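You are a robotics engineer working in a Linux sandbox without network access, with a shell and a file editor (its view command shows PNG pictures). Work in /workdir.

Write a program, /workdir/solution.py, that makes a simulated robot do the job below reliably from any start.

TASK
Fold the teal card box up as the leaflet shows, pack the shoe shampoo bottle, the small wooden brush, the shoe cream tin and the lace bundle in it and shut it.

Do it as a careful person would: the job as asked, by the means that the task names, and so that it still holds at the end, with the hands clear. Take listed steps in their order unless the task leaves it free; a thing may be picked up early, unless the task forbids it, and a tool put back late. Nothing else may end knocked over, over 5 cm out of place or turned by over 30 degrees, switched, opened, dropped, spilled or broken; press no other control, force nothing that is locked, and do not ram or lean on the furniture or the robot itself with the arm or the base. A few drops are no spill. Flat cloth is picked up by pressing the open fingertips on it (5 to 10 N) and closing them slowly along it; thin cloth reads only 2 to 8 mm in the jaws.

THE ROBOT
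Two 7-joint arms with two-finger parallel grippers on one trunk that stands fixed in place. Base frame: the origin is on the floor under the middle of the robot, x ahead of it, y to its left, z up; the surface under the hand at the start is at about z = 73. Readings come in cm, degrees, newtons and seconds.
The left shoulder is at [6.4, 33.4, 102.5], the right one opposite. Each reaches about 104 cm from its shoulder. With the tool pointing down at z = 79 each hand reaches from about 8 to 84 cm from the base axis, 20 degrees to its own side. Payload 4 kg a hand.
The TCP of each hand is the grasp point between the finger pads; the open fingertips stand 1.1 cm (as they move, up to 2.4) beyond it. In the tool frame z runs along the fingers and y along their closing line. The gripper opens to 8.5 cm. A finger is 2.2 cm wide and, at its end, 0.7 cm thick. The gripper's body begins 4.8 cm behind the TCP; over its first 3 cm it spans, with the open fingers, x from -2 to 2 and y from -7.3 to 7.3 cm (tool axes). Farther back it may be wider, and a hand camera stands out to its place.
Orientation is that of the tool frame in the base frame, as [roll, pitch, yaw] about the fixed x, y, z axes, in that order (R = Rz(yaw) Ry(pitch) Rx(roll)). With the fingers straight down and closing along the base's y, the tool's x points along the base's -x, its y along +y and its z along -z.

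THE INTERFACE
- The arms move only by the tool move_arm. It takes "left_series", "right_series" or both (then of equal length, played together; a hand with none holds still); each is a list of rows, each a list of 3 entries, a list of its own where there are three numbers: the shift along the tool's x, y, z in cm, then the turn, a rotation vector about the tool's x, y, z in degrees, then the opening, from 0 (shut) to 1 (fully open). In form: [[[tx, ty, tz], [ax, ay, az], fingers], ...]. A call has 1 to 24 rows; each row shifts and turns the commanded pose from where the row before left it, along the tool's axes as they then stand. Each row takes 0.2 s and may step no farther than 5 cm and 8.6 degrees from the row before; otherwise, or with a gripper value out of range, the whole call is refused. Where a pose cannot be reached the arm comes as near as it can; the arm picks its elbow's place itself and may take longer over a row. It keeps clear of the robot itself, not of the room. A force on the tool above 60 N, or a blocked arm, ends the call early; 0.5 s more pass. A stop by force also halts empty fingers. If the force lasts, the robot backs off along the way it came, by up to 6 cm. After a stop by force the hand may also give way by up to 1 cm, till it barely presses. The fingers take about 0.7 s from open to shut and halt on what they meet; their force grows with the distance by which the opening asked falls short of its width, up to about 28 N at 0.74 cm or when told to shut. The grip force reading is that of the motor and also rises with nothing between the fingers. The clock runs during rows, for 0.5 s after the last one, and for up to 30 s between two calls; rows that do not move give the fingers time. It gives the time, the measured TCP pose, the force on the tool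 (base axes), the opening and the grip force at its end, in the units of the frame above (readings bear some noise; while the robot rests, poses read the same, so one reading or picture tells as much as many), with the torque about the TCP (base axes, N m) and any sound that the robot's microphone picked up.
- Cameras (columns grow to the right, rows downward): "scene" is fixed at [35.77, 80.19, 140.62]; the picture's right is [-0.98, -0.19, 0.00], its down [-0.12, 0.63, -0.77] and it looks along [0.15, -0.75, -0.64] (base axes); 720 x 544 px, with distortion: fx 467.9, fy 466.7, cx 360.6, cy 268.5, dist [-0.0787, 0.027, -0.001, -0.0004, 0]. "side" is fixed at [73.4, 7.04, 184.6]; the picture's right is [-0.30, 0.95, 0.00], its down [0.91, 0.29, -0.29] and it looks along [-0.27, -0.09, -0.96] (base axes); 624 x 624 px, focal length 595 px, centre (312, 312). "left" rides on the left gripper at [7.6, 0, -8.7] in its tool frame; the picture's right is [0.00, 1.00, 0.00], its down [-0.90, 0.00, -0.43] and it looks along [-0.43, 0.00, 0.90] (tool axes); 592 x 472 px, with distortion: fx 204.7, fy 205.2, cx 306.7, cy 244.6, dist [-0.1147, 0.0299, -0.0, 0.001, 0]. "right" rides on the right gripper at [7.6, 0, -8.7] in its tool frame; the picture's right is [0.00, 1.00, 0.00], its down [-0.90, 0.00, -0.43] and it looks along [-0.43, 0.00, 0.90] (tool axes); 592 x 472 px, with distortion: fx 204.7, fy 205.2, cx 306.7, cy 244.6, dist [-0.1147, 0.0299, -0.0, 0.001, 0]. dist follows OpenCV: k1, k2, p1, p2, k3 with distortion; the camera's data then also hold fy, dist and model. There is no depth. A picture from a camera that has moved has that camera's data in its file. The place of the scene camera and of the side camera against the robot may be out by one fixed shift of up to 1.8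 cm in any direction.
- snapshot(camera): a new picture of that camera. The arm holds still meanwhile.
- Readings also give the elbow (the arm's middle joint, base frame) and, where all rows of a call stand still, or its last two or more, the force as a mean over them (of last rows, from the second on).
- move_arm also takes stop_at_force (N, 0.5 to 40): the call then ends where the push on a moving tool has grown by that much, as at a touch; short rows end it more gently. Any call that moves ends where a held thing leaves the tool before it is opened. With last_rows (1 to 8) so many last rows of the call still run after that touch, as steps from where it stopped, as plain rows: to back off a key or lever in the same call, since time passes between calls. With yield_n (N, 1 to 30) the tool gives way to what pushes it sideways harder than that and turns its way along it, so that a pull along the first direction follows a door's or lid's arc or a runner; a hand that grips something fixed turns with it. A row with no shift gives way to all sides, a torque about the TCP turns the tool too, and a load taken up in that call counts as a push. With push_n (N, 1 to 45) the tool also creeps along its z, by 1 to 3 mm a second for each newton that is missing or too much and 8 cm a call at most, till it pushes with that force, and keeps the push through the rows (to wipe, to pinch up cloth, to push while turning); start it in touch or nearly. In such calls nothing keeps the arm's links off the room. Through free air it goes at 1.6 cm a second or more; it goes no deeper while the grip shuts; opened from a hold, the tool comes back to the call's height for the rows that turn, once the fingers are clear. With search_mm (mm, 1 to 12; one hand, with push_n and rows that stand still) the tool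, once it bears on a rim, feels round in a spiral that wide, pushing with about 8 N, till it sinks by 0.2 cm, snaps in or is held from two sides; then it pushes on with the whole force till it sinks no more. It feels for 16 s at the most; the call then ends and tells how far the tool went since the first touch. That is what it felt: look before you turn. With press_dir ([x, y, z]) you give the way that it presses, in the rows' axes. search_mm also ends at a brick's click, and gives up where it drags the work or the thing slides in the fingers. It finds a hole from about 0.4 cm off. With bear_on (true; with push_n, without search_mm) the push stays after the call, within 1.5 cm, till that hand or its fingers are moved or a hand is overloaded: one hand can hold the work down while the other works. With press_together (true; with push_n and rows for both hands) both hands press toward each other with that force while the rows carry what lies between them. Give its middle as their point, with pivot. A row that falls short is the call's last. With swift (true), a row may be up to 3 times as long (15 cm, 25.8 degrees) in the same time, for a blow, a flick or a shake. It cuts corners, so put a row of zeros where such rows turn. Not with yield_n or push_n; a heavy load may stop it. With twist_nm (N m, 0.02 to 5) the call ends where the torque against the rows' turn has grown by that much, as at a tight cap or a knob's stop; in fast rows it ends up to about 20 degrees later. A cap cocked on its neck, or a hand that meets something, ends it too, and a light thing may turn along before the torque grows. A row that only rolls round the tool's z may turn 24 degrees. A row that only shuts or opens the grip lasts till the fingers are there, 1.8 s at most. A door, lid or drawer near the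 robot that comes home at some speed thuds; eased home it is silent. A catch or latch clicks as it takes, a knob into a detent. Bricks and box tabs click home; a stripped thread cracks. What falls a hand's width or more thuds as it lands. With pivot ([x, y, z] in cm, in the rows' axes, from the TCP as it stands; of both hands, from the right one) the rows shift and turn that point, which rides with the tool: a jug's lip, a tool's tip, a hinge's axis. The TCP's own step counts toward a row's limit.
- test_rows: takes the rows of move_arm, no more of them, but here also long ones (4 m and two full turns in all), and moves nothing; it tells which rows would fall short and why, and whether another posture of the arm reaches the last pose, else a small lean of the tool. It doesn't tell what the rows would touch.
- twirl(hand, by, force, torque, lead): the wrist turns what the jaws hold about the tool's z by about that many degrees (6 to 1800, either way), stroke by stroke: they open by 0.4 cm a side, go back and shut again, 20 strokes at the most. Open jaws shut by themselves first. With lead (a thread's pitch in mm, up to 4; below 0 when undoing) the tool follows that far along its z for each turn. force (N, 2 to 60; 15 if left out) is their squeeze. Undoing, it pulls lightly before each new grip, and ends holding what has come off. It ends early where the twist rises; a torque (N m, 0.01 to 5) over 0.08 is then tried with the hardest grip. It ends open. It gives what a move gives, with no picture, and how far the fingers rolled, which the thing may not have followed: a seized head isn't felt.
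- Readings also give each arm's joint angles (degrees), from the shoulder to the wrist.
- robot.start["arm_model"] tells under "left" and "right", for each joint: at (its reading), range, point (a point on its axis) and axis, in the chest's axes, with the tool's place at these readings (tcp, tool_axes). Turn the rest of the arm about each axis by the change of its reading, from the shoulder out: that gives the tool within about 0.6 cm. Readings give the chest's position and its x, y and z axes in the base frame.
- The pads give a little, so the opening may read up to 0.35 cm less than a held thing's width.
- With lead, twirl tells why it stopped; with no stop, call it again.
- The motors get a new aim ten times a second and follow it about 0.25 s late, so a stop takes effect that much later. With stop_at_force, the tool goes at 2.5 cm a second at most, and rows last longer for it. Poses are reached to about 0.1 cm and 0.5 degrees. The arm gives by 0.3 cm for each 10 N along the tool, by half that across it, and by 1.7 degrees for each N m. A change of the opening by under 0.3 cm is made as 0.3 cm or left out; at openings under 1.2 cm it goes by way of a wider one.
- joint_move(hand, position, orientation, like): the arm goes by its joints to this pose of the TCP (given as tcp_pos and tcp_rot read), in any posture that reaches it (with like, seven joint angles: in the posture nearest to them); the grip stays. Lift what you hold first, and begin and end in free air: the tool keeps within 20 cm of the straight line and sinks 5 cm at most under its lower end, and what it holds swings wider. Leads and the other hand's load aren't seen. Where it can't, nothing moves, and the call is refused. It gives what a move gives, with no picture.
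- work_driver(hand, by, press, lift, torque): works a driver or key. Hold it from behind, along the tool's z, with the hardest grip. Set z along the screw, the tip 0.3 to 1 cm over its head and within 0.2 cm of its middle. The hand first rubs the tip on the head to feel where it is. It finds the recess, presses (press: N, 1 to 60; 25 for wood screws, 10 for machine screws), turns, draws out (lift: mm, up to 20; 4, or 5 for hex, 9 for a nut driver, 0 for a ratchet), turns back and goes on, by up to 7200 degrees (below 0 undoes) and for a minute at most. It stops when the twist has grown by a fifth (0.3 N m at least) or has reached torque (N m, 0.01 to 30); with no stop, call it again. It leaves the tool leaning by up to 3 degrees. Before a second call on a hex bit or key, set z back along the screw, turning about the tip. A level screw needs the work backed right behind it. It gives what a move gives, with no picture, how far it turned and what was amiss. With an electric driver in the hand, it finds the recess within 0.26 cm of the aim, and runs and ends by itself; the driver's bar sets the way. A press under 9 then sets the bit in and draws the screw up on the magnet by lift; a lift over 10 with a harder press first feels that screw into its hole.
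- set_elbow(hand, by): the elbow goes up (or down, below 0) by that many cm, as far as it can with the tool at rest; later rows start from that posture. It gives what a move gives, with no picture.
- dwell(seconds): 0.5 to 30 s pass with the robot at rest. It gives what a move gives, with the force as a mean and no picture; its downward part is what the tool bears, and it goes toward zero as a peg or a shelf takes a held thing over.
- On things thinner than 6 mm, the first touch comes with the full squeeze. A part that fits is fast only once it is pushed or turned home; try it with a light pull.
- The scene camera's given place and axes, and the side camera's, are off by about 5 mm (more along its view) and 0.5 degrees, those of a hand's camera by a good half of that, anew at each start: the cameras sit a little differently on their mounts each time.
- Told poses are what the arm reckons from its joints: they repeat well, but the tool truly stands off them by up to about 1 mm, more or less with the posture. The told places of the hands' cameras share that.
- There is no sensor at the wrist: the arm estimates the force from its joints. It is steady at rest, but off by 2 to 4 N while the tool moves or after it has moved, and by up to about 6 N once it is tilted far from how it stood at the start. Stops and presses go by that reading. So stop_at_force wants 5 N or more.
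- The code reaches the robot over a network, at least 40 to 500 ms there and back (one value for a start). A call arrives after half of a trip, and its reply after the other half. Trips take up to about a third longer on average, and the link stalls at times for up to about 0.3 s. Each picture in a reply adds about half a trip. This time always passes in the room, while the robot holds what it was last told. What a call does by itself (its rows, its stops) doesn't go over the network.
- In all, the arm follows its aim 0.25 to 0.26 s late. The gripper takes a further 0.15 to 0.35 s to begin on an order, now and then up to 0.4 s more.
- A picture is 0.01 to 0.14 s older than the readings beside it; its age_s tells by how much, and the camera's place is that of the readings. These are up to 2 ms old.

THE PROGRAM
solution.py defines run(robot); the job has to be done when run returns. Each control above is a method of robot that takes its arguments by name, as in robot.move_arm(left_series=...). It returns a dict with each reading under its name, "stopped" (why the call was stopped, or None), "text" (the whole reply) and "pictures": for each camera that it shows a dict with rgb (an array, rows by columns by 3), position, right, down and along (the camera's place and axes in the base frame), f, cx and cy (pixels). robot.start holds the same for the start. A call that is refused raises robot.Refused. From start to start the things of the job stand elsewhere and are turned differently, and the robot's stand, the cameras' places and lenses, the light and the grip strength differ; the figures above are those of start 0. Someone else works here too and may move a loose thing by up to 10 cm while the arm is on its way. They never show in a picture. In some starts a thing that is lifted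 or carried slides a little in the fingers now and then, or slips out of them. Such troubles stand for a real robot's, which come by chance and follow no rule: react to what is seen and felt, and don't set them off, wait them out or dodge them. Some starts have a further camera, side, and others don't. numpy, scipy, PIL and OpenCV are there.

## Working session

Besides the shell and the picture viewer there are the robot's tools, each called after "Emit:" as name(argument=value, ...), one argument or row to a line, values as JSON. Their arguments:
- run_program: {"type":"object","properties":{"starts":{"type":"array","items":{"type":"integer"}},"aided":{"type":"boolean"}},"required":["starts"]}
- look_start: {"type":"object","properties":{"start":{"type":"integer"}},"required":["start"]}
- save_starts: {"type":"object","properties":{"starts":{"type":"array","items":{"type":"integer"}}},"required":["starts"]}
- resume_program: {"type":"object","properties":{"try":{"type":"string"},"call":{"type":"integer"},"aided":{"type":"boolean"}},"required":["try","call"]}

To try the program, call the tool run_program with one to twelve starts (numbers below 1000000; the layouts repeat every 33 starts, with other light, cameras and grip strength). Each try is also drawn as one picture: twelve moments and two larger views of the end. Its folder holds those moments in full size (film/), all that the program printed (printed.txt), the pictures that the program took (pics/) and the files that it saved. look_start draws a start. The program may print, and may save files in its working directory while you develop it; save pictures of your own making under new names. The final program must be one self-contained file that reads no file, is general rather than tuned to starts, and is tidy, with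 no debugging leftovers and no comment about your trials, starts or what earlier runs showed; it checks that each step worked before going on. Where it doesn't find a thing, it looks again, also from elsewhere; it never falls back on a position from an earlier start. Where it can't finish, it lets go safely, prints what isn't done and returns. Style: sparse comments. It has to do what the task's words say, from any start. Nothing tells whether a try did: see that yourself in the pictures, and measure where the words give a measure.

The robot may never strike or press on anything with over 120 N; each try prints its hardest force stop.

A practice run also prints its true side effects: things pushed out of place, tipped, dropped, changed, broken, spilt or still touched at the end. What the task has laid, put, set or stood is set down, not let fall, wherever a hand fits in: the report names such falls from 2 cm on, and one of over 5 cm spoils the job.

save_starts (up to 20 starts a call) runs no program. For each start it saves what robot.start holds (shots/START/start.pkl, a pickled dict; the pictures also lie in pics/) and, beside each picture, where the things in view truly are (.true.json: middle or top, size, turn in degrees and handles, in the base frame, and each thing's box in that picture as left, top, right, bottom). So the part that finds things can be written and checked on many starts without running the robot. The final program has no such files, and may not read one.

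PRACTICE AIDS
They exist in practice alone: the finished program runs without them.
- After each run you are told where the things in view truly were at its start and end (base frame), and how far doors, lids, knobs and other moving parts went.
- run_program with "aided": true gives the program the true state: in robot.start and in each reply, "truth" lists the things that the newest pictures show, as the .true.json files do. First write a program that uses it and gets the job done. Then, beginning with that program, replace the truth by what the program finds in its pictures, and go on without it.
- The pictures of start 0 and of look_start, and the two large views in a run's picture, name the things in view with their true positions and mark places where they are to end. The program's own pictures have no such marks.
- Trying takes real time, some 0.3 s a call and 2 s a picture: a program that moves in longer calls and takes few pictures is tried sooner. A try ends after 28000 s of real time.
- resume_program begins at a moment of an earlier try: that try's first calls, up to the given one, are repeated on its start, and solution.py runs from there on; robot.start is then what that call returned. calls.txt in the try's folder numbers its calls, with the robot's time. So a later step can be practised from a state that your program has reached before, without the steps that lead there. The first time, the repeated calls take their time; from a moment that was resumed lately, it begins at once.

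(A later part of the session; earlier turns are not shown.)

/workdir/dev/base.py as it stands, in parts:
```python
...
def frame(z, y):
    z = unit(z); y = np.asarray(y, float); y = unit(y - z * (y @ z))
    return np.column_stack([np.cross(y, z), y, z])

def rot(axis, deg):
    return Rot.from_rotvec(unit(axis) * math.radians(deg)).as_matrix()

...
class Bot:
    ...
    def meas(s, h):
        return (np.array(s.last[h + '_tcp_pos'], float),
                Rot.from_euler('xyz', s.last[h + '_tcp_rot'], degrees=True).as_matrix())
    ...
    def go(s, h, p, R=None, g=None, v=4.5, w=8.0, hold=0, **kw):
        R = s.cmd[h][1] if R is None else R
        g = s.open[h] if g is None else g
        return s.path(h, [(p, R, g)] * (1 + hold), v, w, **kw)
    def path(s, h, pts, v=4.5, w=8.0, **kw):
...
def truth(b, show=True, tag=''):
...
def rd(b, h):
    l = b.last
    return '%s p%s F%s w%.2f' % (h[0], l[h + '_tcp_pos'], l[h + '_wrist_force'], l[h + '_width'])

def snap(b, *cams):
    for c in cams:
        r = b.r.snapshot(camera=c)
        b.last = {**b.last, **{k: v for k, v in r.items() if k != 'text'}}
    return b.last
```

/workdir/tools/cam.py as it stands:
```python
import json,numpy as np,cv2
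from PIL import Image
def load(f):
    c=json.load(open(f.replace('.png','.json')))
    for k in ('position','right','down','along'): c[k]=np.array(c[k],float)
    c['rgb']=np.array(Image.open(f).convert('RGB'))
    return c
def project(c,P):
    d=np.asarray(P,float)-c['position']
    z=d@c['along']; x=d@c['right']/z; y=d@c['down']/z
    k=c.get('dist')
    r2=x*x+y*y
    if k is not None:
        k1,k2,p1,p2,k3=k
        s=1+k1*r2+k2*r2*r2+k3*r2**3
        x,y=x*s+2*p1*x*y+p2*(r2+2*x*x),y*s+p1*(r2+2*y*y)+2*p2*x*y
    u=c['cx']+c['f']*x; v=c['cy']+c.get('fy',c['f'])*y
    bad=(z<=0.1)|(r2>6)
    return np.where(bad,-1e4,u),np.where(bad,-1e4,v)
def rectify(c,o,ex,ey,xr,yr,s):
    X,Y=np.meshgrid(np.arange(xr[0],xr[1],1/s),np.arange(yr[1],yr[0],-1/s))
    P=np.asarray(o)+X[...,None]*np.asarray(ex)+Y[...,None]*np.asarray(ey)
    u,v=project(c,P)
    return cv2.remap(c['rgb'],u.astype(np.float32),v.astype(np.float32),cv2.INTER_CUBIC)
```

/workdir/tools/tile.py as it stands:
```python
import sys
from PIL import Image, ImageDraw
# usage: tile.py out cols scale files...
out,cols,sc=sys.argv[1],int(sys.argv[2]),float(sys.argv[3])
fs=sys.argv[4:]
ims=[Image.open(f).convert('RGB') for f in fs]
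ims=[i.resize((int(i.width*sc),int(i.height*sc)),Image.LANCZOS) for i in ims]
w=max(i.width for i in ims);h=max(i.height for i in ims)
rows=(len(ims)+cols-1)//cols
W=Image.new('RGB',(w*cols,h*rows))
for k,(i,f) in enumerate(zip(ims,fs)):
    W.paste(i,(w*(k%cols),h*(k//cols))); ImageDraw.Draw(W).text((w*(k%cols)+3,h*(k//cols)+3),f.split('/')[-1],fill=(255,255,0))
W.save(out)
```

Emit:
run_program(
  starts=[0],
  aided=true,
)

```text
start 0: the program ran to its end; ended at 41 s after 32 calls; force stops 0; side effects: care box is still touched; picture: runs/005_start0/film.png
truly, at the start (base frame, cm): teal card box middle [47.5, 11.0, 73.1], turned -22.0 degrees; shoe shampoo bottle middle [39.4, -45.2, 74.4], turned 124.0 degrees; teal card box inside top [47.6, 11.2, 73.3], turned -22.0 degrees; small wooden brush middle [44.9, -41.6, 74.5], turned 119.0 degrees; shoe cream tin middle [50.8, -37.8, 74.4], turned 122.0 degrees; lace bundle middle [56.6, -34.1, 74.3], turned 126.0 degrees; teal card box front wall middle [43.0, -0.2, 73.1], turned to -0.0 degrees (shut 90.0, open 0.0); teal card box wall top middle [41.8, -3.2, 73.1], turned to -0.0 degrees (shut 90.0, open 0.0); teal card box left front ear middle [31.0, 5.1, 73.1], turned to -0.0 degrees (shut 90.0, open 0.0); teal card box inner wall middle [40.6, -6.1, 73.1], turned to 0.0 degrees (shut 90.0, open 0.0); cream goods tray middle [47.8, -39.8, 73.6], turned 122.0 degrees; teal card box left side middle [35.5, 16.0, 73.1], turned to 0.0 degrees (shut 90.0, open 0.0); teal card box right front ear middle [55.2, -4.8, 73.1], turned to -0.0 degrees (shut 90.0, open 0.0); teal card box right side middle [59.6, 6.1, 73.1], turned to 0.0 degrees (shut 90.0, open 0.0); teal card box back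 wall middle [52.1, 22.2, 73.1], turned to -0.0 degrees (shut 90.0, open 0.0); teal card box left back ear middle [39.9, 26.8, 73.1], turned to 0.0 degrees (shut 90.0, open 0.0)
truly, at the end (base frame, cm): teal card box middle [47.7, 10.7, 73.1], turned -22.0 degrees; shoe shampoo bottle middle [39.4, -45.2, 74.4], turned 124.0 degrees; teal card box inside top [47.8, 10.9, 73.3], turned -22.0 degrees; small wooden brush middle [44.9, -41.6, 74.5], turned 119.0 degrees; shoe cream tin middle [50.8, -37.8, 74.4], turned 122.0 degrees; lace bundle middle [56.6, -34.1, 74.3], turned 126.0 degrees; teal card box right side middle [59.8, 5.8, 73.2], turned to 0.0 degrees (shut 90.0, open 0.0); teal card box back wall middle [52.4, 21.9, 73.1], turned to 0.0 degrees (shut 90.0, open 0.0); teal card box right front ear middle [55.3, -5.1, 73.2], turned to 0.0 degrees (shut 90.0, open 0.0); teal card box left side middle [35.7, 15.7, 73.2], turned to 0.0 degrees (shut 90.0, open 0.0); teal card box left back ear middle [40.2, 26.6, 73.2], turned to 0.0 degrees (shut 90.0, open 0.0); teal card box right back ear middle [64.3, 16.6, 73.2], turned to 0.0 degrees (shut 90.0, open 0.0); teal card box front wall middle [43.1, -0.4, 73.1], turned to -0.0 degrees (shut 90.0, open 0.0); teal card box lid middle [56.8, 32.6, 73.2], turned to -0.0 degrees (shut 90.0, open 0.0); teal card box wall top middle [41.9, -3.4, 73.2], turned to 0.0 degrees (shut 90.0, open 0.0); teal card box left front ear middle [31.2, 4.8, 73.2], turned to 0.0 degrees (shut 90.0, open 0.0)
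truly, parts that move: teal card box front wall turns from 90 (shut) to 0 (open) degrees: -0 at the start, -0 to -0 on the way, -0 at the end; teal card box wall top turns from 90 (shut) to 0 (open) degrees: -0 at the start, -0 to -0 on the way, 0 at the end; teal card box left front ear turns from 90 (shut) to 0 (open) degrees: -0 at the start, -0 to -0 on the way, 0 at the end; teal card box inner wall turns from 90 (shut) to 0 (open) degrees: 0 at the start, 0 to 0 on the way, 0 at the end; teal card box left side turns from 90 (shut) to 0 (open) degrees: 0 at the start, 0 to 0 on the way, 0 at the end; teal card box right front ear turns from 90 (shut) to 0 (open) degrees: -0 at the start, -0 to -0 on the way, 0 at the end; teal card box right side turns from 90 (shut) to 0 (open) degrees: 0 at the start, 0 to 0 on the way, 0 at the end; teal card box back wall turns from 90 (shut) to 0 (open) degrees: -0 at the start, -0 to -0 on the way, 0 at the end
 w0.00
r p[63.33, 1.26, 75.83] F[0.0, 0.6, -1.5] w0.00
 t=16.3 rs=0 bw=0 rfe=0 ls=0 lbe=0 rbe=0 fw=-0 l=-0 lfe=0 ([47.7, 10.8, 73.1], -22.0, 0)
r p[58.78, 3.07, 75.77] F[0.7, 1.0, -0.1] w0.00
STOP right stopped in row 6 (right hand): the force on the tool changed by as much as was asked; the commanded pose now lies on the row's line, as far along as the tool got
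r p[58.73, 3.05, 75.64] F[-0.8, -0.3, 0.1] w0.00
r p[58.75, 3.06, 75.65] F[-0.8, -0.4, 0.2] w0.00
r p[62.6, 1.58, 75.44] F[0.2, -0.8, 0.9] w0.00
16.9 r p[62.28, 1.64, 75.51] F[0.1, -0.3, -0.3] w0.00
 t=26.0 rs=0 bw=0 rfe=0 ls=0 lbe=0 rbe=0 fw=-0 l=-0 lfe=0 wt=0 ([47.7, 10.8, 73.1], -22.0, 0)
16.7 r p[62.1, 1.71, 75.42] F[0.1, 0.1, 0.3] w0.00
 t=27.3 rs=0 bw=0 rfe=0 ls=0 lbe=0 rbe=0 fw=-0 l=-0 lfe=0 wt=0 ([47.7, 10.8, 73.1], -22.0, 0)
16.6 r p[62.05, 1.83, 75.47] F[0.6, -0.2, -0.3] w0.00
 t=28.5 rs=0 bw=0 rfe=0 ls=0 lbe=0 rbe=0 fw=-0 l=-0 lfe=0 wt=0 ([47.7, 10.8, 73.1], -22.0, 0)
16.5 r p[61.94, 1.78, 75.48] F[0.2, 0.2, 0.5] w0.00
 t=29.8 rs=0 bw=0 rfe=0 ls=0 lbe=0 rbe=0 fw=-0 l=-0 lfe=0 wt=0 ([47.7, 10.8, 73.1], -22.0, 0)
16.4 r p[61.83, 1.86, 75.46] F[0.7, 0.0, 0.5] w0.00
 t=31.0 rs=0 bw=0 rfe=0 ls=0 lbe=0 rbe=0 fw=-0 l=-0 lfe=0 wt=0 ([47.7, 10.8, 73.1], -22.0, 0)
3 r p[61.78, 1.88, 75.72] F[0.0, 0.5, -0.7] w0.00
 t=32.1 rs=0 bw=0 rfe=0 ls=0 lbe=0 rbe=0 fw=-0 l=-0 lfe=0 wt=0 ([47.7, 10.8, 73.1], -22.0, 0)
6 r p[61.81, 1.85, 75.99] F[0.3, 0.3, -0.8] w0.00
 t=33.3 rs=0 bw=0 rfe=0 ls=0 lbe=0 rbe=0 fw=-0 l=-0 lfe=0 wt=0 ([47.7, 10.8, 73.1], -22.0, 0)
10 r p[61.77, 1.87, 76.39] F[0.0, 0.9, -2.0] w0.00
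 t=34.3 rs=0 bw=0 rfe=0 ls=0 lbe=0 rbe=0 fw=-0 l=-0 lfe=0 wt=0 ([47.7, 10.8, 73.1], -22.0, 0)
15 r p[61.66, 1.93, 76.88] F[-0.5, -0.7, -1.3] w0.00
 t=35.3 rs=0 bw=0 rfe=0 ls=0 lbe=0 rbe=0 fw=-0 l=-0 lfe=0 wt=0 ([47.7, 10.8, 73.1], -22.0, 0)
20 r p[61.54, 2.02, 77.41] F[-0.8, 0.2, -0.5] w0.00
 t=36.4 rs=0 bw=0 rfe=0 ls=0 lbe=0 rbe=0 fw=-0 l=-0 lfe=0 wt=0 ([47.7, 10.8, 73.1], -22.0, 0)
30 r p[61.09, 2.15, 78.25] F[-0.4, -0.4, -0.5] w0.00
 t=37.6 rs=0 bw=0 rfe=0 ls=0 lbe=0 rbe=0 fw=-0 l=-0 lfe=0 wt=0 ([47.7, 10.8, 73.1], -22.0, 0)
45 r p[60.33, 2.41, 79.4] F[-0.9, 0.5, -0.2] w0.00
 t=39.1 rs=0 bw=0 rfe=0 ls=0 lbe=0 rbe=0 fw=-0 l=-0 lfe=0 wt=0 ([47.7, 10.7, 73.1], -22.0, 0)
60 r p[59.28, 2.86, 80.26] F[0.9, 0.3, -1.3] w0.00
 t=40.5 rs=0 bw=0 rfe=0 ls=0 lbe=0 rbe=0 fw=-0 l=-0 wt=0 lfe=0 ([47.7, 10.7, 73.1], -22.0, 0)
 t=40.5 rs=0 bw=0 rfe=0 ls=0 lbe=0 rbe=0 fw=-0 l=-0 wt=0 lfe=0 ([47.7, 10.7, 73.1], -22.0, 0)
```

```bash
cd /workdir; ls runs/005_start0/pics | tail -8; P=runs/005_start0/pics; python3 tools/tile.py view/a.png 2 1.3 $(ls $P/*_right.png | tail -1) $(ls $P/*_left.png | tail -1) $(ls $P/*_scene.png | tail -1) runs/005_start0/film/11*
```

```text
012_side.json
012_side.png
036_right.json
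036_right.png
037_left.json
037_left.png
038_scene.json
038_scene.png
```

View /workdir/view/a.png

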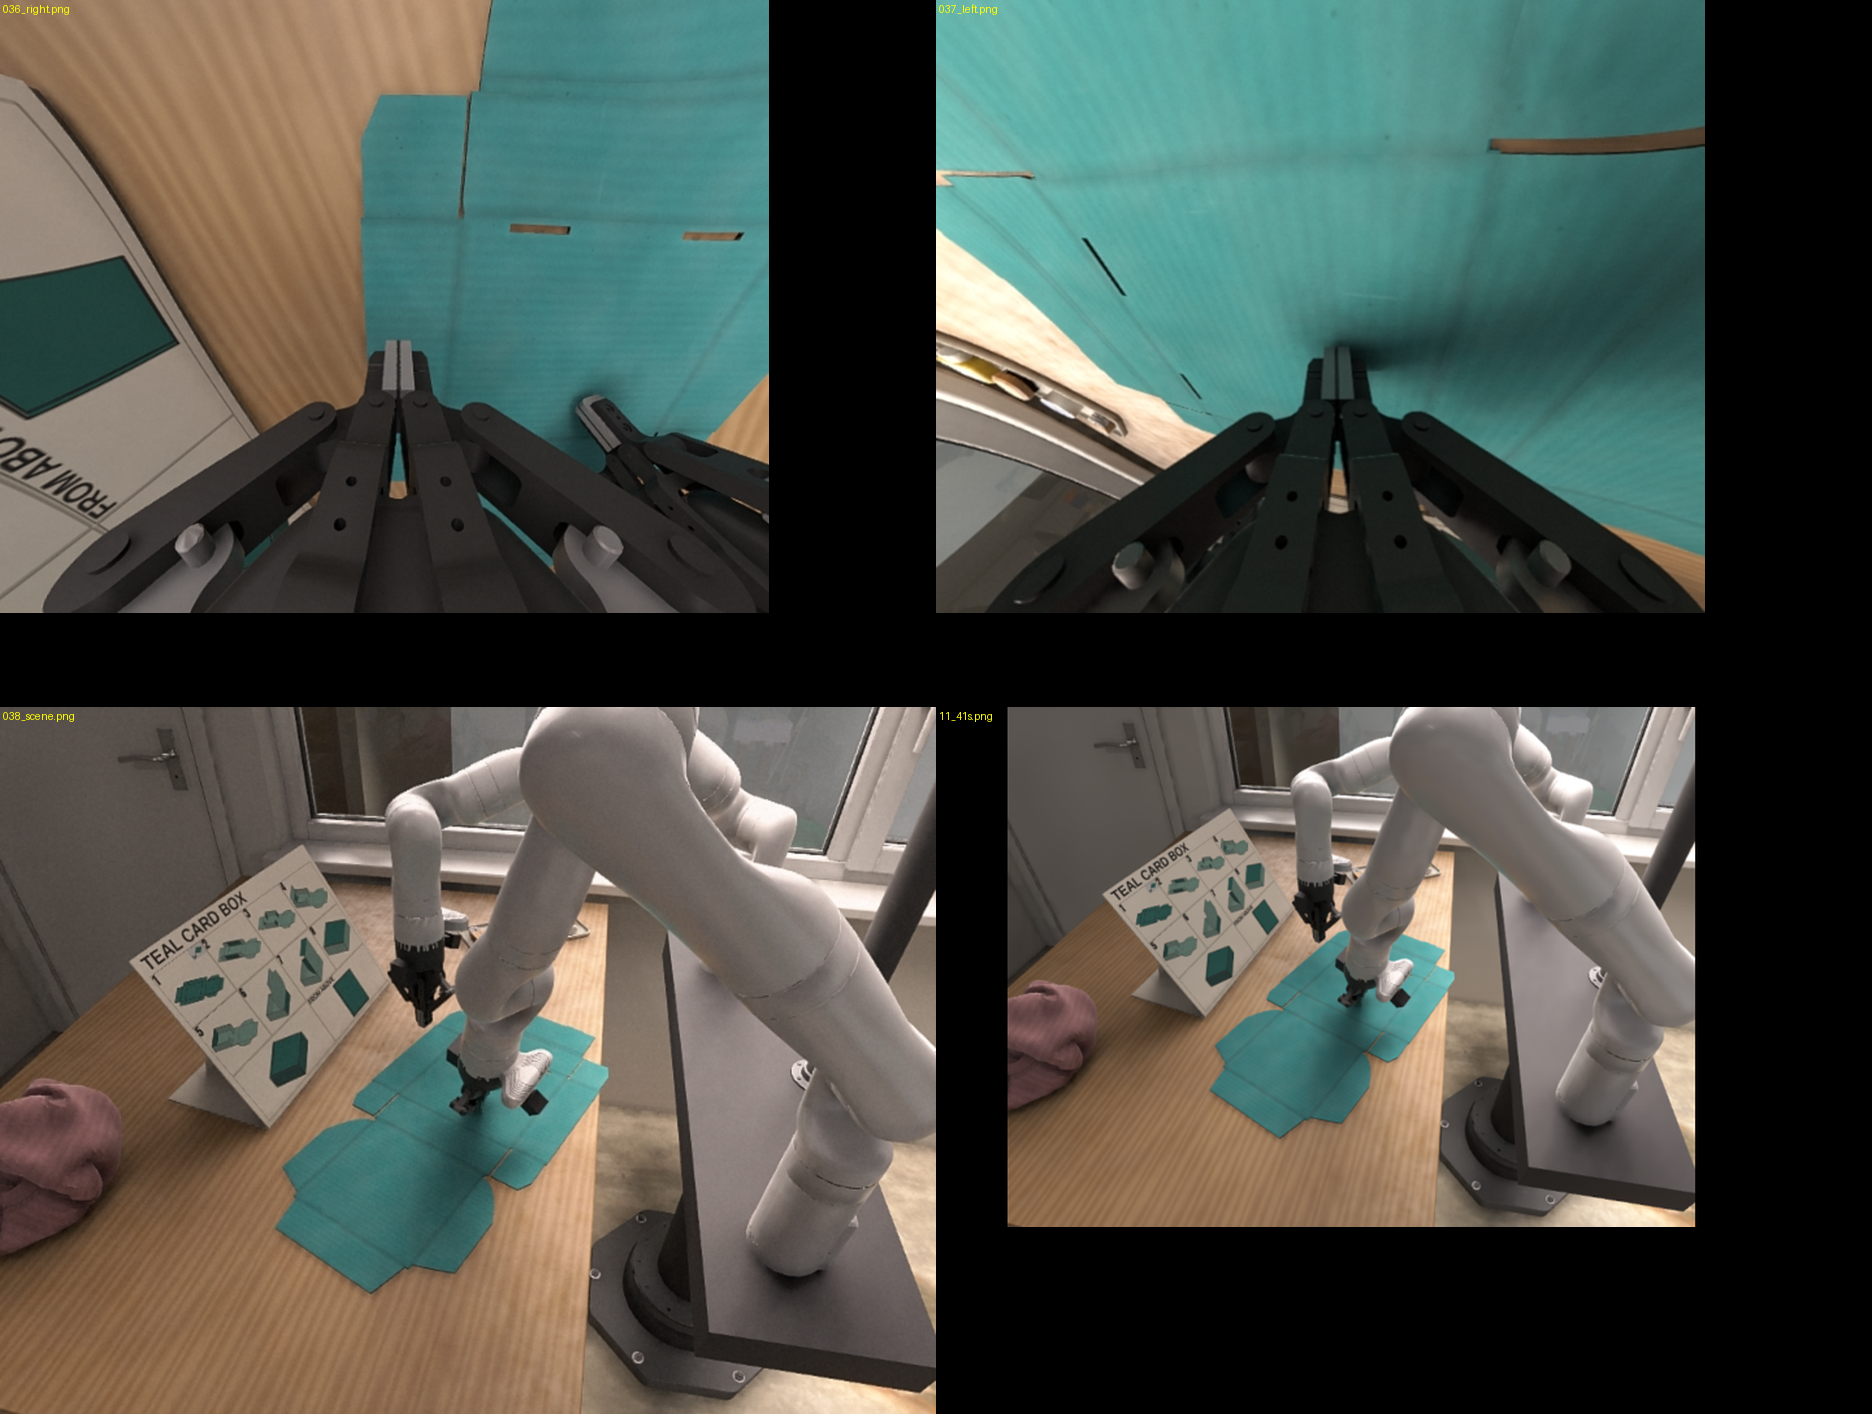

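```bash
cd /workdir; cat > dev/e3.py <<'E'
def run(robot):
    b = Bot(robot)
    Z = np.array([0,0,1.])
    CAM=np.array([7.6,0,-8.7])
    Dy = frame(-Z,[0,1,0]); Dx=frame(-Z,[-1,0,0])
    b.go('left',[45,10,95],Dy,0)
    R=rot([1,0,0],62)@frame(-Z,[1,0,0])
    print(R)
    R=frame([0,math.sin(math.radians(62)),-math.cos(math.radians(62))],[-1,0,0])
    R=frame([0,math.sin(math.radians(100)),-math.cos(math.radians(100))],[1,0,0]) if 0 else R
    print(R, R@np.array([-.43,0,.9]))
    b.go('right',[45,-30,95],frame(-Z,[-1,0,0]),1)
    b.go('right',np.array([45,-12,98])-R@CAM,R,1,hold=2); print(rd(b,'right'))
    snap(b,'right')
    b.go('left',[45,10,95],Dy,1,hold=5); snap(b,'right')
    b.go('left',[45,10,95],Dx,1,hold=1); snap(b,'right')
    b.go('left',[45,10,95],Dx,0.5,hold=5); snap(b,'right');print(rd(b,'left'))
    b.go('left',[45,10,95],Dx,0,hold=5); snap(b,'right');print(rd(b,'left'),b.last['left_tcp_rot'])
E
cat dev/base.py dev/e3.py > solution.py; python3 -c "
exec(open('dev/base.py').read())
R=frame([0,math.sin(math.radians(62)),-math.cos(math.radians(62))],[-1,0,0]); print(R, R@np.array([-.43,0,.9]), R@[7.6,0,-8.7])"
```

```text
[[-0.         -1.          0.        ]
 [-0.46947156  0.          0.88294759]
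 [-0.88294759  0.         -0.46947156]] [ 0.          0.99652561 -0.04285694] [  0.         -11.24962794  -2.62599911]
```

Emit:
run_program(
  starts=[0],
)

```text
start 0: the program ran to its end; ended at 20 s after 12 calls; force stops 0; side effects: none; picture: runs/006_start0/film.png
truly, at the start (base frame, cm): teal card box middle [47.5, 11.0, 73.1], turned -22.0 degrees; shoe shampoo bottle middle [39.4, -45.2, 74.4], turned 124.0 degrees; teal card box inside top [47.6, 11.2, 73.3], turned -22.0 degrees; small wooden brush middle [44.9, -41.6, 74.5], turned 119.0 degrees; shoe cream tin middle [50.8, -37.8, 74.4], turned 122.0 degrees; lace bundle middle [56.6, -34.1, 74.3], turned 126.0 degrees; teal card box front wall middle [43.0, -0.2, 73.1], turned to -0.0 degrees (shut 90.0, open 0.0); teal card box wall top middle [41.8, -3.2, 73.1], turned to -0.0 degrees (shut 90.0, open 0.0); teal card box left front ear middle [31.0, 5.1, 73.1], turned to -0.0 degrees (shut 90.0, open 0.0); teal card box inner wall middle [40.6, -6.1, 73.1], turned to 0.0 degrees (shut 90.0, open 0.0); cream goods tray middle [47.8, -39.8, 73.6], turned 122.0 degrees; teal card box left side middle [35.5, 16.0, 73.1], turned to 0.0 degrees (shut 90.0, open 0.0); teal card box right front ear middle [55.2, -4.8, 73.1], turned to -0.0 degrees (shut 90.0, open 0.0); teal card box right side middle [59.6, 6.1, 73.1], turned to 0.0 degrees (shut 90.0, open 0.0); teal card box back wall middle [52.1, 22.2, 73.1], turned to -0.0 degrees (shut 90.0, open 0.0); teal card box left back ear middle [39.9, 26.8, 73.1], turned to 0.0 degrees (shut 90.0, open 0.0)
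truly, at the end (base frame, cm): teal card box middle [47.5, 11.0, 73.1], turned -22.0 degrees; shoe shampoo bottle middle [39.4, -45.2, 74.4], turned 124.0 degrees; teal card box inside top [47.6, 11.2, 73.3], turned -22.0 degrees; small wooden brush middle [44.9, -41.6, 74.5], turned 119.0 degrees; shoe cream tin middle [50.8, -37.8, 74.4], turned 122.0 degrees; lace bundle middle [56.6, -34.1, 74.3], turned 126.0 degrees; teal card box front wall middle [43.0, -0.2, 73.1], turned to -0.0 degrees (shut 90.0, open 0.0); teal card box left side middle [35.5, 16.0, 73.1], turned to 0.0 degrees (shut 90.0, open 0.0); teal card box wall top middle [41.8, -3.2, 73.1], turned to -0.0 degrees (shut 90.0, open 0.0); teal card box back wall middle [52.1, 22.2, 73.1], turned to -0.0 degrees (shut 90.0, open 0.0); teal card box left front ear middle [31.0, 5.1, 73.1], turned to -0.0 degrees (shut 90.0, open 0.0); teal card box right side middle [59.6, 6.1, 73.1], turned to 0.0 degrees (shut 90.0, open 0.0); teal card box inner wall middle [40.6, -6.1, 73.1], turned to 0.0 degrees (shut 90.0, open 0.0); teal card box left back ear middle [39.9, 26.8, 73.1], turned to 0.0 degrees (shut 90.0, open 0.0); teal card box right front ear middle [55.2, -4.8, 73.1], turned to -0.0 degrees (shut 90.0, open 0.0); teal card box right back ear middle [64.1, 17.0, 73.1], turned to 0.0 degrees (shut 90.0, open 0.0)
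truly, parts that move: teal card box front wall turns from 90 (shut) to 0 (open) degrees: -0 at the start, -0 to -0 on the way, -0 at the end; teal card box wall top turns from 90 (shut) to 0 (open) degrees: -0 at the start, -0 to -0 on the way, -0 at the end; teal card box left front ear turns from 90 (shut) to 0 (open) degrees: -0 at the start, -0 to -0 on the way, -0 at the end; teal card box inner wall turns from 90 (shut) to 0 (open) degrees: 0 at the start, 0 to 0 on the way, 0 at the end; teal card box left side turns from 90 (shut) to 0 (open) degrees: 0 at the start, 0 to 0 on the way, 0 at the end; teal card box right front ear turns from 90 (shut) to 0 (open) degrees: -0 at the start, -0 to -0 on the way, -0 at the end; teal card box right side turns from 90 (shut) to 0 (open) degrees: 0 at the start, 0 to 0 on the way, 0 at the end; teal card box back wall turns from 90 (shut) to 0 (open) degrees: -0 at the start, -0 to -0 on the way, -0 at the end
[[ 0.          1.          0.        ]
 [ 0.46947156  0.          0.88294759]
 [ 0.88294759  0.         -0.46947156]]
[[-0.         -1.          0.        ]
 [-0.46947156  0.          0.88294759]
 [-0.88294759  0.         -0.46947156]] [ 0.          0.99652561 -0.04285694]
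r p[45.08, -0.77, 100.59] F[-1.4, 0.2, 0.2] w8.52
l p[44.99, 10.02, 94.99] F[0.5, 0.9, -0.2] w4.20
l p[44.98, 10.02, 95.0] F[0.5, 0.9, -0.3] w0.00 [179.9, -0.1, -90.0]
```

```bash
cd /workdir; python3 - <<'E'
import sys,glob; sys.path.insert(0,'tools')
from cam import *
fs=sorted(glob.glob('runs/006_start0/pics/*_right.png'))[1:]
print(fs)
def mk(f,xr,yr,s,dy=0):
    im=rectify(load(f),[45,10+dy,95],[1,0,0],[0,0,1],xr,yr,s)
    im=(255*(im/255.)**0.55).astype(np.uint8)
    for x in range(int(xr[0]),int(xr[1])+1):
        for y in range(int(yr[0]),int(yr[1])+1):
            p=(int((x-xr[0])*s),int((yr[1]-y)*s))
            cv2.circle(im,p,2 if (x%5==0 and y%5==0) else 1,(255,0,0),-1)
            if x%5==0 and y%5==0: cv2.putText(im,f'{x},{y}',(p[0]+3,p[1]-3),0,0.35,(255,255,0))
    return im
A=[mk(fs[0],(-12,9),(-4,24),30),mk(fs[2],(-9,9),(-4,24),30,-1),mk(fs[4],(-9,9),(-4,24),30,-1)]
Image.fromarray(np.hstack(A)).save('view/a.png')
E
```

```text
['runs/006_start0/pics/005_right.png', 'runs/006_start0/pics/007_right.png', 'runs/006_start0/pics/010_right.png', 'runs/006_start0/pics/012_right.png', 'runs/006_start0/pics/015_right.png']
```

View /workdir/view/a.png

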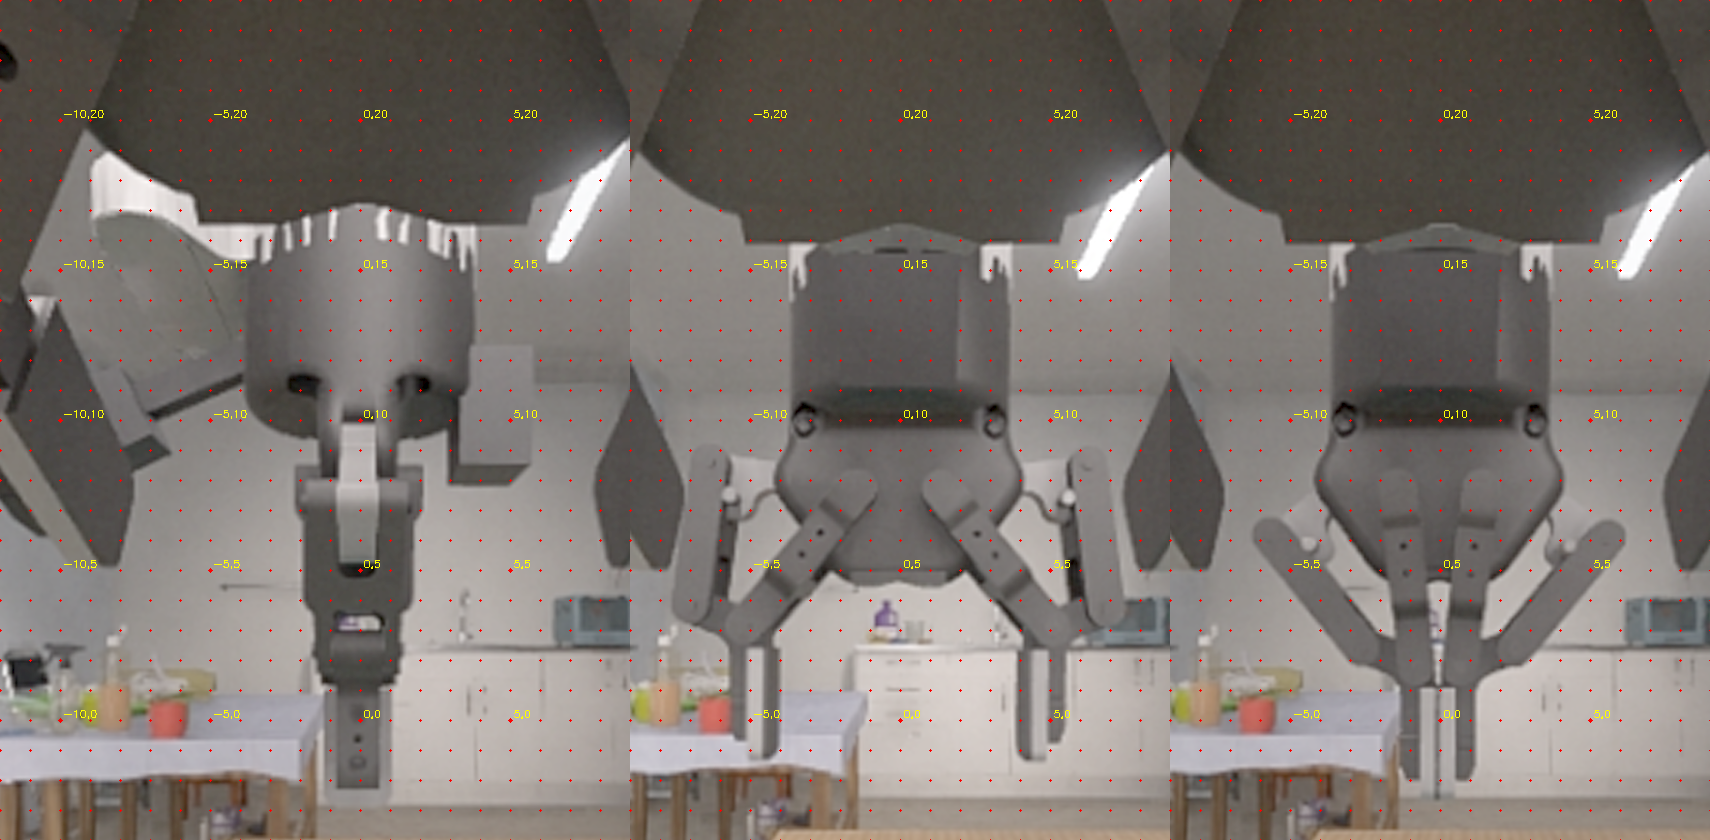

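```bash
cd /workdir; cat > dev/e2.py <<'E'
def run(robot):
    b = Bot(robot)
    Z = np.array([0,0,1.])
    a=np.radians(-22.2); ex=np.array([np.cos(a),np.sin(a),0]); ey=np.array([-ex[1],ex[0],0])
    o=np.array([47.55,11.0,73.0])
    W=lambda x,y,z: o+ex*x+ey*y+Z*z
    def B(h):
        p=np.array(b.last[h+'_tcp_pos'])-o; F=np.array(b.last[h+'_wrist_force'])
        return np.round([p@ex,p@ey,p[2]],2),np.round([F@ex,F@ey,F[2]],1)
    def ang(): 
        d=truth(b,False); return {k:v['now'] for k,v in d.items() if abs(v.get('now',0))>0.5}, d['teal card box']['centre']
    b.go('left',W(-2,5,10),frame(-Z+0.3*ex-0.3*ey,ey),0)
    b.go('left',W(-2,5,3.5))
    r=b.go('left',W(-2,5,2.2),v=0.3,hold=2); print(B('left'))
    R=frame(-Z,-ex)
    b.go('right',W(17.5,-3,15),R,0)
    b.go('right',W(17.5,-3,3.2)); snap(b,'side')
    b.go('right',W(17.5,-3,2.38),hold=2); print(B('right'),ang())
    for x in (16.7,16.5,16.3,16.1):
        b.go('right',W(x,-3,2.38),hold=2); print(x,B('right'),ang())
    for th in (3,6,10,15,20,30,45,60):
        t=np.radians(th)
        b.go('right',W(10.15+0.4+5.55*np.cos(t),-3,2.38+5.55*np.sin(t)),hold=1,v=0.5); print(th,B('right'),ang())
    b.go('right',W(19,-3,8),hold=1); print(ang())
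    b.last=robot.dwell(seconds=5); print(ang())
    snap(b,'scene')
E
cat dev/base.py dev/e2.py > solution.py
```

```text
(no output)
```

Emit:
run_program(
  starts=[0],
  aided=true,
)

```text
start 0: the program ran to its end; ended at 33 s after 22 calls; force stops 0; side effects: care box is still touched; picture: runs/007_start0/film.png
truly, at the start (base frame, cm): teal card box middle [47.5, 11.0, 73.1], turned -22.0 degrees; shoe shampoo bottle middle [39.4, -45.2, 74.4], turned 124.0 degrees; teal card box inside top [47.6, 11.2, 73.3], turned -22.0 degrees; small wooden brush middle [44.9, -41.6, 74.5], turned 119.0 degrees; shoe cream tin middle [50.8, -37.8, 74.4], turned 122.0 degrees; lace bundle middle [56.6, -34.1, 74.3], turned 126.0 degrees; teal card box front wall middle [43.0, -0.2, 73.1], turned to -0.0 degrees (shut 90.0, open 0.0); teal card box wall top middle [41.8, -3.2, 73.1], turned to -0.0 degrees (shut 90.0, open 0.0); teal card box left front ear middle [31.0, 5.1, 73.1], turned to -0.0 degrees (shut 90.0, open 0.0); teal card box inner wall middle [40.6, -6.1, 73.1], turned to 0.0 degrees (shut 90.0, open 0.0); cream goods tray middle [47.8, -39.8, 73.6], turned 122.0 degrees; teal card box left side middle [35.5, 16.0, 73.1], turned to 0.0 degrees (shut 90.0, open 0.0); teal card box right front ear middle [55.2, -4.8, 73.1], turned to -0.0 degrees (shut 90.0, open 0.0); teal card box right side middle [59.6, 6.1, 73.1], turned to 0.0 degrees (shut 90.0, open 0.0); teal card box back wall middle [52.1, 22.2, 73.1], turned to -0.0 degrees (shut 90.0, open 0.0); teal card box left back ear middle [39.9, 26.8, 73.1], turned to 0.0 degrees (shut 90.0, open 0.0)
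truly, at the end (base frame, cm): teal card box middle [47.6, 11.0, 73.1], turned -22.0 degrees; shoe shampoo bottle middle [39.4, -45.2, 74.4], turned 124.0 degrees; teal card box inside top [47.6, 11.1, 73.3], turned -22.0 degrees; small wooden brush middle [44.9, -41.6, 74.5], turned 119.0 degrees; shoe cream tin middle [50.8, -37.8, 74.4], turned 122.0 degrees; lace bundle middle [56.6, -34.1, 74.3], turned 126.0 degrees; teal card box back wall middle [52.2, 22.2, 73.1], turned to 0.0 degrees (shut 90.0, open 0.0); teal card box right side middle [59.7, 6.0, 73.1], turned to 0.0 degrees (shut 90.0, open 0.0); teal card box left side middle [35.5, 16.0, 73.1], turned to 0.0 degrees (shut 90.0, open 0.0); teal card box right front ear middle [55.2, -4.8, 73.2], turned to 0.0 degrees (shut 90.0, open 0.0); teal card box left back ear middle [40.0, 26.8, 73.1], turned to 0.0 degrees (shut 90.0, open 0.0); teal card box right back ear middle [64.1, 16.9, 73.2], turned to 0.0 degrees (shut 90.0, open 0.0); teal card box front wall middle [43.0, -0.2, 73.1], turned to -0.0 degrees (shut 90.0, open 0.0); teal card box lid middle [56.6, 32.8, 73.1], turned to -0.0 degrees (shut 90.0, open 0.0); box folding leaflet middle [83.8, 4.1, 86.3], turned -99.0 degrees; teal card box left front ear middle [31.0, 5.1, 73.2], turned to -0.0 degrees (shut 90.0, open 0.0)
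truly, parts that move: teal card box front wall turns from 90 (shut) to 0 (open) degrees: -0 at the start, -0 to -0 on the way, -0 at the end; teal card box wall top turns from 90 (shut) to 0 (open) degrees: -0 at the start, -0 to -0 on the way, -0 at the end; teal card box left front ear turns from 90 (shut) to 0 (open) degrees: -0 at the start, -0 to -0 on the way, -0 at the end; teal card box inner wall turns from 90 (shut) to 0 (open) degrees: 0 at the start, 0 to 0 on the way, 0 at the end; teal card box left side turns from 90 (shut) to 0 (open) degrees: 0 at the start, 0 to 0 on the way, 0 at the end; teal card box right front ear turns from 90 (shut) to 0 (open) degrees: -0 at the start, -0 to -0 on the way, 0 at the end; teal card box right side turns from 90 (shut) to 0 (open) degrees: 0 at the start, 0 to 0 on the way, 0 at the end; teal card box back wall turns from 90 (shut) to 0 (open) degrees: -0 at the start, -0 to -0 on the way, 0 at the end
(array([-1.91,  5.01,  2.83]), array([-2.2,  0.6, 14.6]))
(array([17.49, -2.98,  2.4 ]), array([ 0.3, -0.5,  0.5])) ({}, [47.6, 11.0, 73.1])
16.7 (array([16.67, -3.03,  2.41]), array([1.1, 0.1, 0.3])) ({}, [47.6, 11.0, 73.1])
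16.5 (array([16.49, -3.02,  2.42]), array([ 0.8,  0.3, -0.2])) ({}, [47.6, 11.0, 73.1])
16.3 (array([16.34, -3.02,  2.53]), array([1.5, 0.4, 0.4])) ({}, [47.6, 11.0, 73.1])
16.1 (array([16.22, -3.01,  2.59]), array([2.4, 0.3, 3.2])) ({}, [47.6, 11.0, 73.1])
3 (array([16.01, -3.02,  2.62]), array([0.4, 0.1, 0.5])) ({}, [47.6, 11.0, 73.1])
6 (array([16.09, -2.96,  2.95]), array([ 0.2, -0.4, -0.9])) ({}, [47.6, 11.0, 73.1])
10 (array([16.04, -3.02,  3.36]), array([-1. , -0.2, -0.6])) ({}, [47.6, 11.0, 73.1])
15 (array([15.85, -3.01,  3.86]), array([ 0.3,  0.1, -1.4])) ({}, [47.6, 11.0, 73.1])
20 (array([15.74, -3.  ,  4.24]), array([ 1.2,  1.3, -0.7])) ({}, [47.6, 11.0, 73.1])
30 (array([15.36, -3.  ,  5.17]), array([ 0.7,  0.4, -1.3])) ({}, [47.6, 11.0, 73.1])
45 (array([14.51, -3.02,  6.3 ]), array([-1.1,  0.1, -0.6])) ({}, [47.6, 11.0, 73.1])
60 (array([13.32, -3.08,  7.15]), array([0.2, 0.6, 0. ])) ({}, [47.6, 11.0, 73.1])
({}, [47.6, 11.0, 73.1])
({}, [47.6, 11.0, 73.1])
```

```bash
cd /workdir; cat > dev/e2.py <<'E'
def run(robot):
    b = Bot(robot)
    Z = np.array([0,0,1.])
    a=np.radians(-22.2); ex=np.array([np.cos(a),np.sin(a),0]); ey=np.array([-ex[1],ex[0],0])
    o=np.array([47.55,11.0,73.0])
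    W=lambda x,y,z: o+ex*x+ey*y+Z*z
    def B(h,tip=(0,0,0)):
        p,R=b.meas(h); p=p+R@np.array(tip)-o; F=np.array(b.last[h+'_wrist_force'])
        return '(%.2f %.2f|%.0f %.0f)'%(p@ex,p[2],F@ex,F[2])
    def ang(): 
        d=truth(b,False); return {k:v['now'] for k,v in d.items() if abs(v.get('now',0))>0.5}
    b.go('left',W(-4,6,10),frame(-Z+0.3*ex-0.3*ey,ey),0)
    b.go('left',W(-4,6,3.5))
    r=b.go('left',W(-4,6,2.0),v=0.3,hold=2); print(B('left'))
    snap(b,'side')
    def probe(name,R,g,tip,dz):
        tip=np.array(tip,float)
        T=lambda x,z: W(x,-4,z)-R@tip
        b.go('right',T(17.2,6),R,g,hold=3); b.cmd['right']=b.meas('right')
        b.go('right',T(17.2,0.5)); b.go('right',T(17.2,dz),hold=1); s=name+B('right',tip)
        for x in (16.2,16.0,15.8,15.6,15.4):
            b.go('right',T(x,dz),hold=1); s+=B('right',tip)
        s+=' up '
        for z in (0.3,0.7,1.2):
            b.go('right',T(15.4,z),hold=1,v=0.2); s+=B('right',tip)+str(ang())
        print(s)
        b.go('right',T(17.5,2)); b.go('right',T(17.5,6))
    b.go('right',W(17.5,-4,15),frame(-Z,-ex),0)
    probe('wide pressed',frame(-Z,-ex),0,(0,0.55,2.35),-0.12)
    probe('inner pad',rot(ey,6)@frame(-Z,-ex),0.5,(0,-2.1,2.1),-0.1)
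    probe('inner pad 25',rot(ey,-0)@rot(ey,25)@frame(-Z,-ex),0.5,(0,-2.1,2.1),0.1)
    probe('narrow',frame(-Z,ey),0,(1.1,0,2.35),-0.05)
    probe('narrow 15',rot(ey,15)@frame(-Z,ey),0,(1.1,0,2.35),0.4)
    probe('narrow -15',rot(ey,-15)@frame(-Z,ey),0,(1.1,0,2.35),-0.1)
    snap(b,'scene')
E
cat dev/base.py dev/e2.py > solution.py
```

```text
(no output)
```

Emit:
run_program(
  starts=[0],
  aided=true,
)

```text
start 0: the program ran to its end; ended at 103 s after 84 calls; force stops 0; side effects: care box is still touched; picture: runs/008_start0/film.png
truly, at the start (base frame, cm): teal card box middle [47.5, 11.0, 73.1], turned -22.0 degrees; shoe shampoo bottle middle [39.4, -45.2, 74.4], turned 124.0 degrees; teal card box inside top [47.6, 11.2, 73.3], turned -22.0 degrees; small wooden brush middle [44.9, -41.6, 74.5], turned 119.0 degrees; shoe cream tin middle [50.8, -37.8, 74.4], turned 122.0 degrees; lace bundle middle [56.6, -34.1, 74.3], turned 126.0 degrees; teal card box front wall middle [43.0, -0.2, 73.1], turned to -0.0 degrees (shut 90.0, open 0.0); teal card box wall top middle [41.8, -3.2, 73.1], turned to -0.0 degrees (shut 90.0, open 0.0); teal card box left front ear middle [31.0, 5.1, 73.1], turned to -0.0 degrees (shut 90.0, open 0.0); teal card box inner wall middle [40.6, -6.1, 73.1], turned to 0.0 degrees (shut 90.0, open 0.0); cream goods tray middle [47.8, -39.8, 73.6], turned 122.0 degrees; teal card box left side middle [35.5, 16.0, 73.1], turned to 0.0 degrees (shut 90.0, open 0.0); teal card box right front ear middle [55.2, -4.8, 73.1], turned to -0.0 degrees (shut 90.0, open 0.0); teal card box right side middle [59.6, 6.1, 73.1], turned to 0.0 degrees (shut 90.0, open 0.0); teal card box back wall middle [52.1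, 22.2, 73.1], turned to -0.0 degrees (shut 90.0, open 0.0); teal card box left back ear middle [39.9, 26.8, 73.1], turned to 0.0 degrees (shut 90.0, open 0.0)
truly, at the end (base frame, cm): teal card box middle [47.5, 10.9, 73.1], turned -23.0 degrees; shoe shampoo bottle middle [39.4, -45.2, 74.4], turned 124.0 degrees; teal card box inside top [47.6, 11.0, 73.3], turned -23.0 degrees; small wooden brush middle [44.9, -41.6, 74.5], turned 119.0 degrees; shoe cream tin middle [50.8, -37.8, 74.4], turned 122.0 degrees; lace bundle middle [56.6, -34.1, 74.3], turned 126.0 degrees; teal card box back wall middle [52.3, 22.0, 73.1], turned to 0.0 degrees (shut 90.0, open 0.0); teal card box right side middle [59.5, 5.7, 73.1], turned to 0.0 degrees (shut 90.0, open 0.0); teal card box left back ear middle [40.1, 26.8, 73.1], turned to 0.0 degrees (shut 90.0, open 0.0); teal card box left side middle [35.5, 16.0, 73.1], turned to 0.0 degrees (shut 90.0, open 0.0); teal card box right front ear middle [54.9, -5.1, 73.2], turned to 0.0 degrees (shut 90.0, open 0.0); teal card box right back ear middle [64.1, 16.6, 73.2], turned to 0.0 degrees (shut 90.0, open 0.0); teal card box lid middle [56.8, 32.6, 73.2], turned to -0.0 degrees (shut 90.0, open 0.0); teal card box front wall middle [42.8, -0.2, 73.2], turned to -0.0 degrees (shut 90.0, open 0.0); teal card box left lid wing middle [45.9, 37.6, 73.2], turned to 0.0 degrees (shut 90.0, open 0.0); teal card box left front ear middle [30.9, 5.2, 73.2], turned to -0.0 degrees (shut 90.0, open 0.0)
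truly, parts that move: teal card box front wall turns from 90 (shut) to 0 (open) degrees: -0 at the start, -0 to -0 on the way, -0 at the end; teal card box wall top turns from 90 (shut) to 0 (open) degrees: -0 at the start, -0 to -0 on the way, -0 at the end; teal card box left front ear turns from 90 (shut) to 0 (open) degrees: -0 at the start, -0 to -0 on the way, -0 at the end; teal card box inner wall turns from 90 (shut) to 0 (open) degrees: 0 at the start, 0 to 0 on the way, 0 at the end; teal card box left side turns from 90 (shut) to 0 (open) degrees: 0 at the start, 0 to 0 on the way, 0 at the end; teal card box right front ear turns from 90 (shut) to 0 (open) degrees: -0 at the start, -0 to -0 on the way, 0 at the end; teal card box right side turns from 90 (shut) to 0 (open) degrees: 0 at the start, 0 to 9.3 on the way, 0 at the end; teal card box back wall turns from 90 (shut) to 0 (open) degrees: -0 at the start, -0 to -0 on the way, 0 at the end
(-4.00 2.81|-3 20)
wide pressed(17.17 -0.01|-0 4)(16.25 -0.02|2 1)(16.07 -0.02|2 2)(15.90 -0.01|3 2)(15.87 -0.01|5 1)(15.82 -0.01|6 1) up (15.77 0.24|6 -2){'right side': 2.4}(15.71 0.56|4 -2){'right side': 5.7}(15.68 1.01|6 -3){'right side': 9.3}
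inner pad(17.18 0.11|-1 3)(16.38 0.11|3 3)(16.17 0.11|2 3)(15.93 0.12|2 3)(15.78 0.12|3 3)(15.68 0.10|5 2) up (15.68 0.21|5 -1){'right side': 1.2}(15.64 0.56|4 -3){'right side': 4.6}(15.35 1.17|-1 -1){}
inner pad 25(17.25 0.28|-1 1)(16.27 0.28|2 2)(16.12 0.27|2 3)(15.96 0.29|3 3)(15.72 0.30|3 2)(15.59 0.41|2 4) up (15.47 0.46|1 3){}(15.40 0.73|0 -3){}(15.42 1.20|-0 -2){}
narrow(17.05 0.17|-0 2)(16.04 0.18|2 2)(15.93 0.20|2 2)(15.71 0.26|1 2)(15.54 0.29|2 3)(15.32 0.30|3 4) up (15.24 0.44|-0 -1){}(15.23 0.81|0 -2){}(15.19 1.32|-0 -1){}
narrow 15(17.63 0.18|-1 1)(16.62 0.19|-0 2)(16.41 0.18|-0 -0)(16.23 0.20|-1 -0)(16.02 0.20|-0 -0)(15.83 0.27|1 2) up (15.82 0.26|1 4){}(15.80 0.48|0 -1){}(15.76 0.96|-1 -1){}
narrow -15(16.52 0.24|-1 1)(15.50 0.31|-0 -0)(15.32 0.32|1 1)(15.17 0.34|2 1)(14.89 0.34|2 1)(14.75 0.31|2 2) up (14.72 0.61|-0 -2){}(14.76 1.01|-1 -2){}(14.78 1.53|-1 -0){}
```

```bash
cd /workdir; cat > dev/e2.py <<'E'
def run(robot):
    b = Bot(robot)
    Z = np.array([0,0,1.])
    a=np.radians(-22.2); ex=np.array([np.cos(a),np.sin(a),0]); ey=np.array([-ex[1],ex[0],0])
    o=np.array([47.55,11.0,73.0])
    W=lambda x,y,z: o+ex*x+ey*y+Z*z
    def B(h,tip=(0,0,0)):
        p,R=b.meas(h); p=p+R@np.array(tip)-o; F=np.array(b.last[h+'_wrist_force'])
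        return '(%.2f %.2f|%.1f %.1f)'%(p@ex,p[2],F@ex,F[2])
    def ang(): 
        d=truth(b,False); return ' '.join('%s=%.1f'%(''.join(w[0] for w in k.split()),v['now']) for k,v in d.items() if abs(v.get('now',0))>0.5)
    b.go('left',W(-3,3,10),frame(-Z+0.5*ex-0.4*ey,ey),0)
    b.go('left',W(-3,3,3.5))
    r=b.go('left',W(-3,3,1.7),v=0.3,hold=2); print(B('left'))
    snap(b,'side')
    R=frame(-Z,-ex); tip=np.array((0,0.55,2.35))
    T=lambda x,z: W(x,-3,z)-R@tip
    b.go('right',T(17.2,12),R,0)
    b.go('right',T(17.2,0.5)); b.go('right',T(17.2,-0.12),hold=1)
    b.go('right',T(15.4,-0.12),hold=1,v=0.4); print(B('right',tip))
    def P(th,dl=0.0):
        t=np.radians(th)
        if th<=90:
            d=np.interp(th,[0,20,60,90],[0.15,0.15,0.5,0.6])
            return T(10.15+5.8*np.cos(t)-np.interp(th,[0,20,45,90],[0.55,0.45,0.1,-0.1])+dl,5.8*np.sin(t)-d+0.1)
        return T(10.15+5.2*np.cos(t)+0.1*np.sin(t),0.1+5.2*np.sin(t)-0.1*np.cos(t))
    def arc(ths): b.path('right',[(P(t),R,0) for t in ths]+[(P(ths[-1]),R,0)])
    arc([3,6,9,12,15]); print(15,B('right',tip),ang())
    arc([20,25,30]); print(30,B('right',tip),ang())
    arc([35,40,45]); print(45,B('right',tip),ang())
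    arc([50,55,60]); print(60,B('right',tip),ang())
    cur=60
    for top in (60,90,110,130,150,170):
        if top>60:
            arc(list(range(cur,top+1,10))); print('at',top,B('right',tip),ang())
        cur=max(20,top-60) if top>60 else 30
        pts=[(P(t,0.6 if t<top else 0),R,0) for t in range(top,cur-1,-10)]
        b.path('right',pts+pts[-1:]); print('  back to',cur,B('right',tip),ang())
        b.last=robot.dwell(seconds=5); print('  5s',ang())
    b.last=robot.dwell(seconds=30); print('  30s',ang())
    snap(b,'scene')
E
cat dev/base.py dev/e2.py > solution.py
```

```text
(no output)
```

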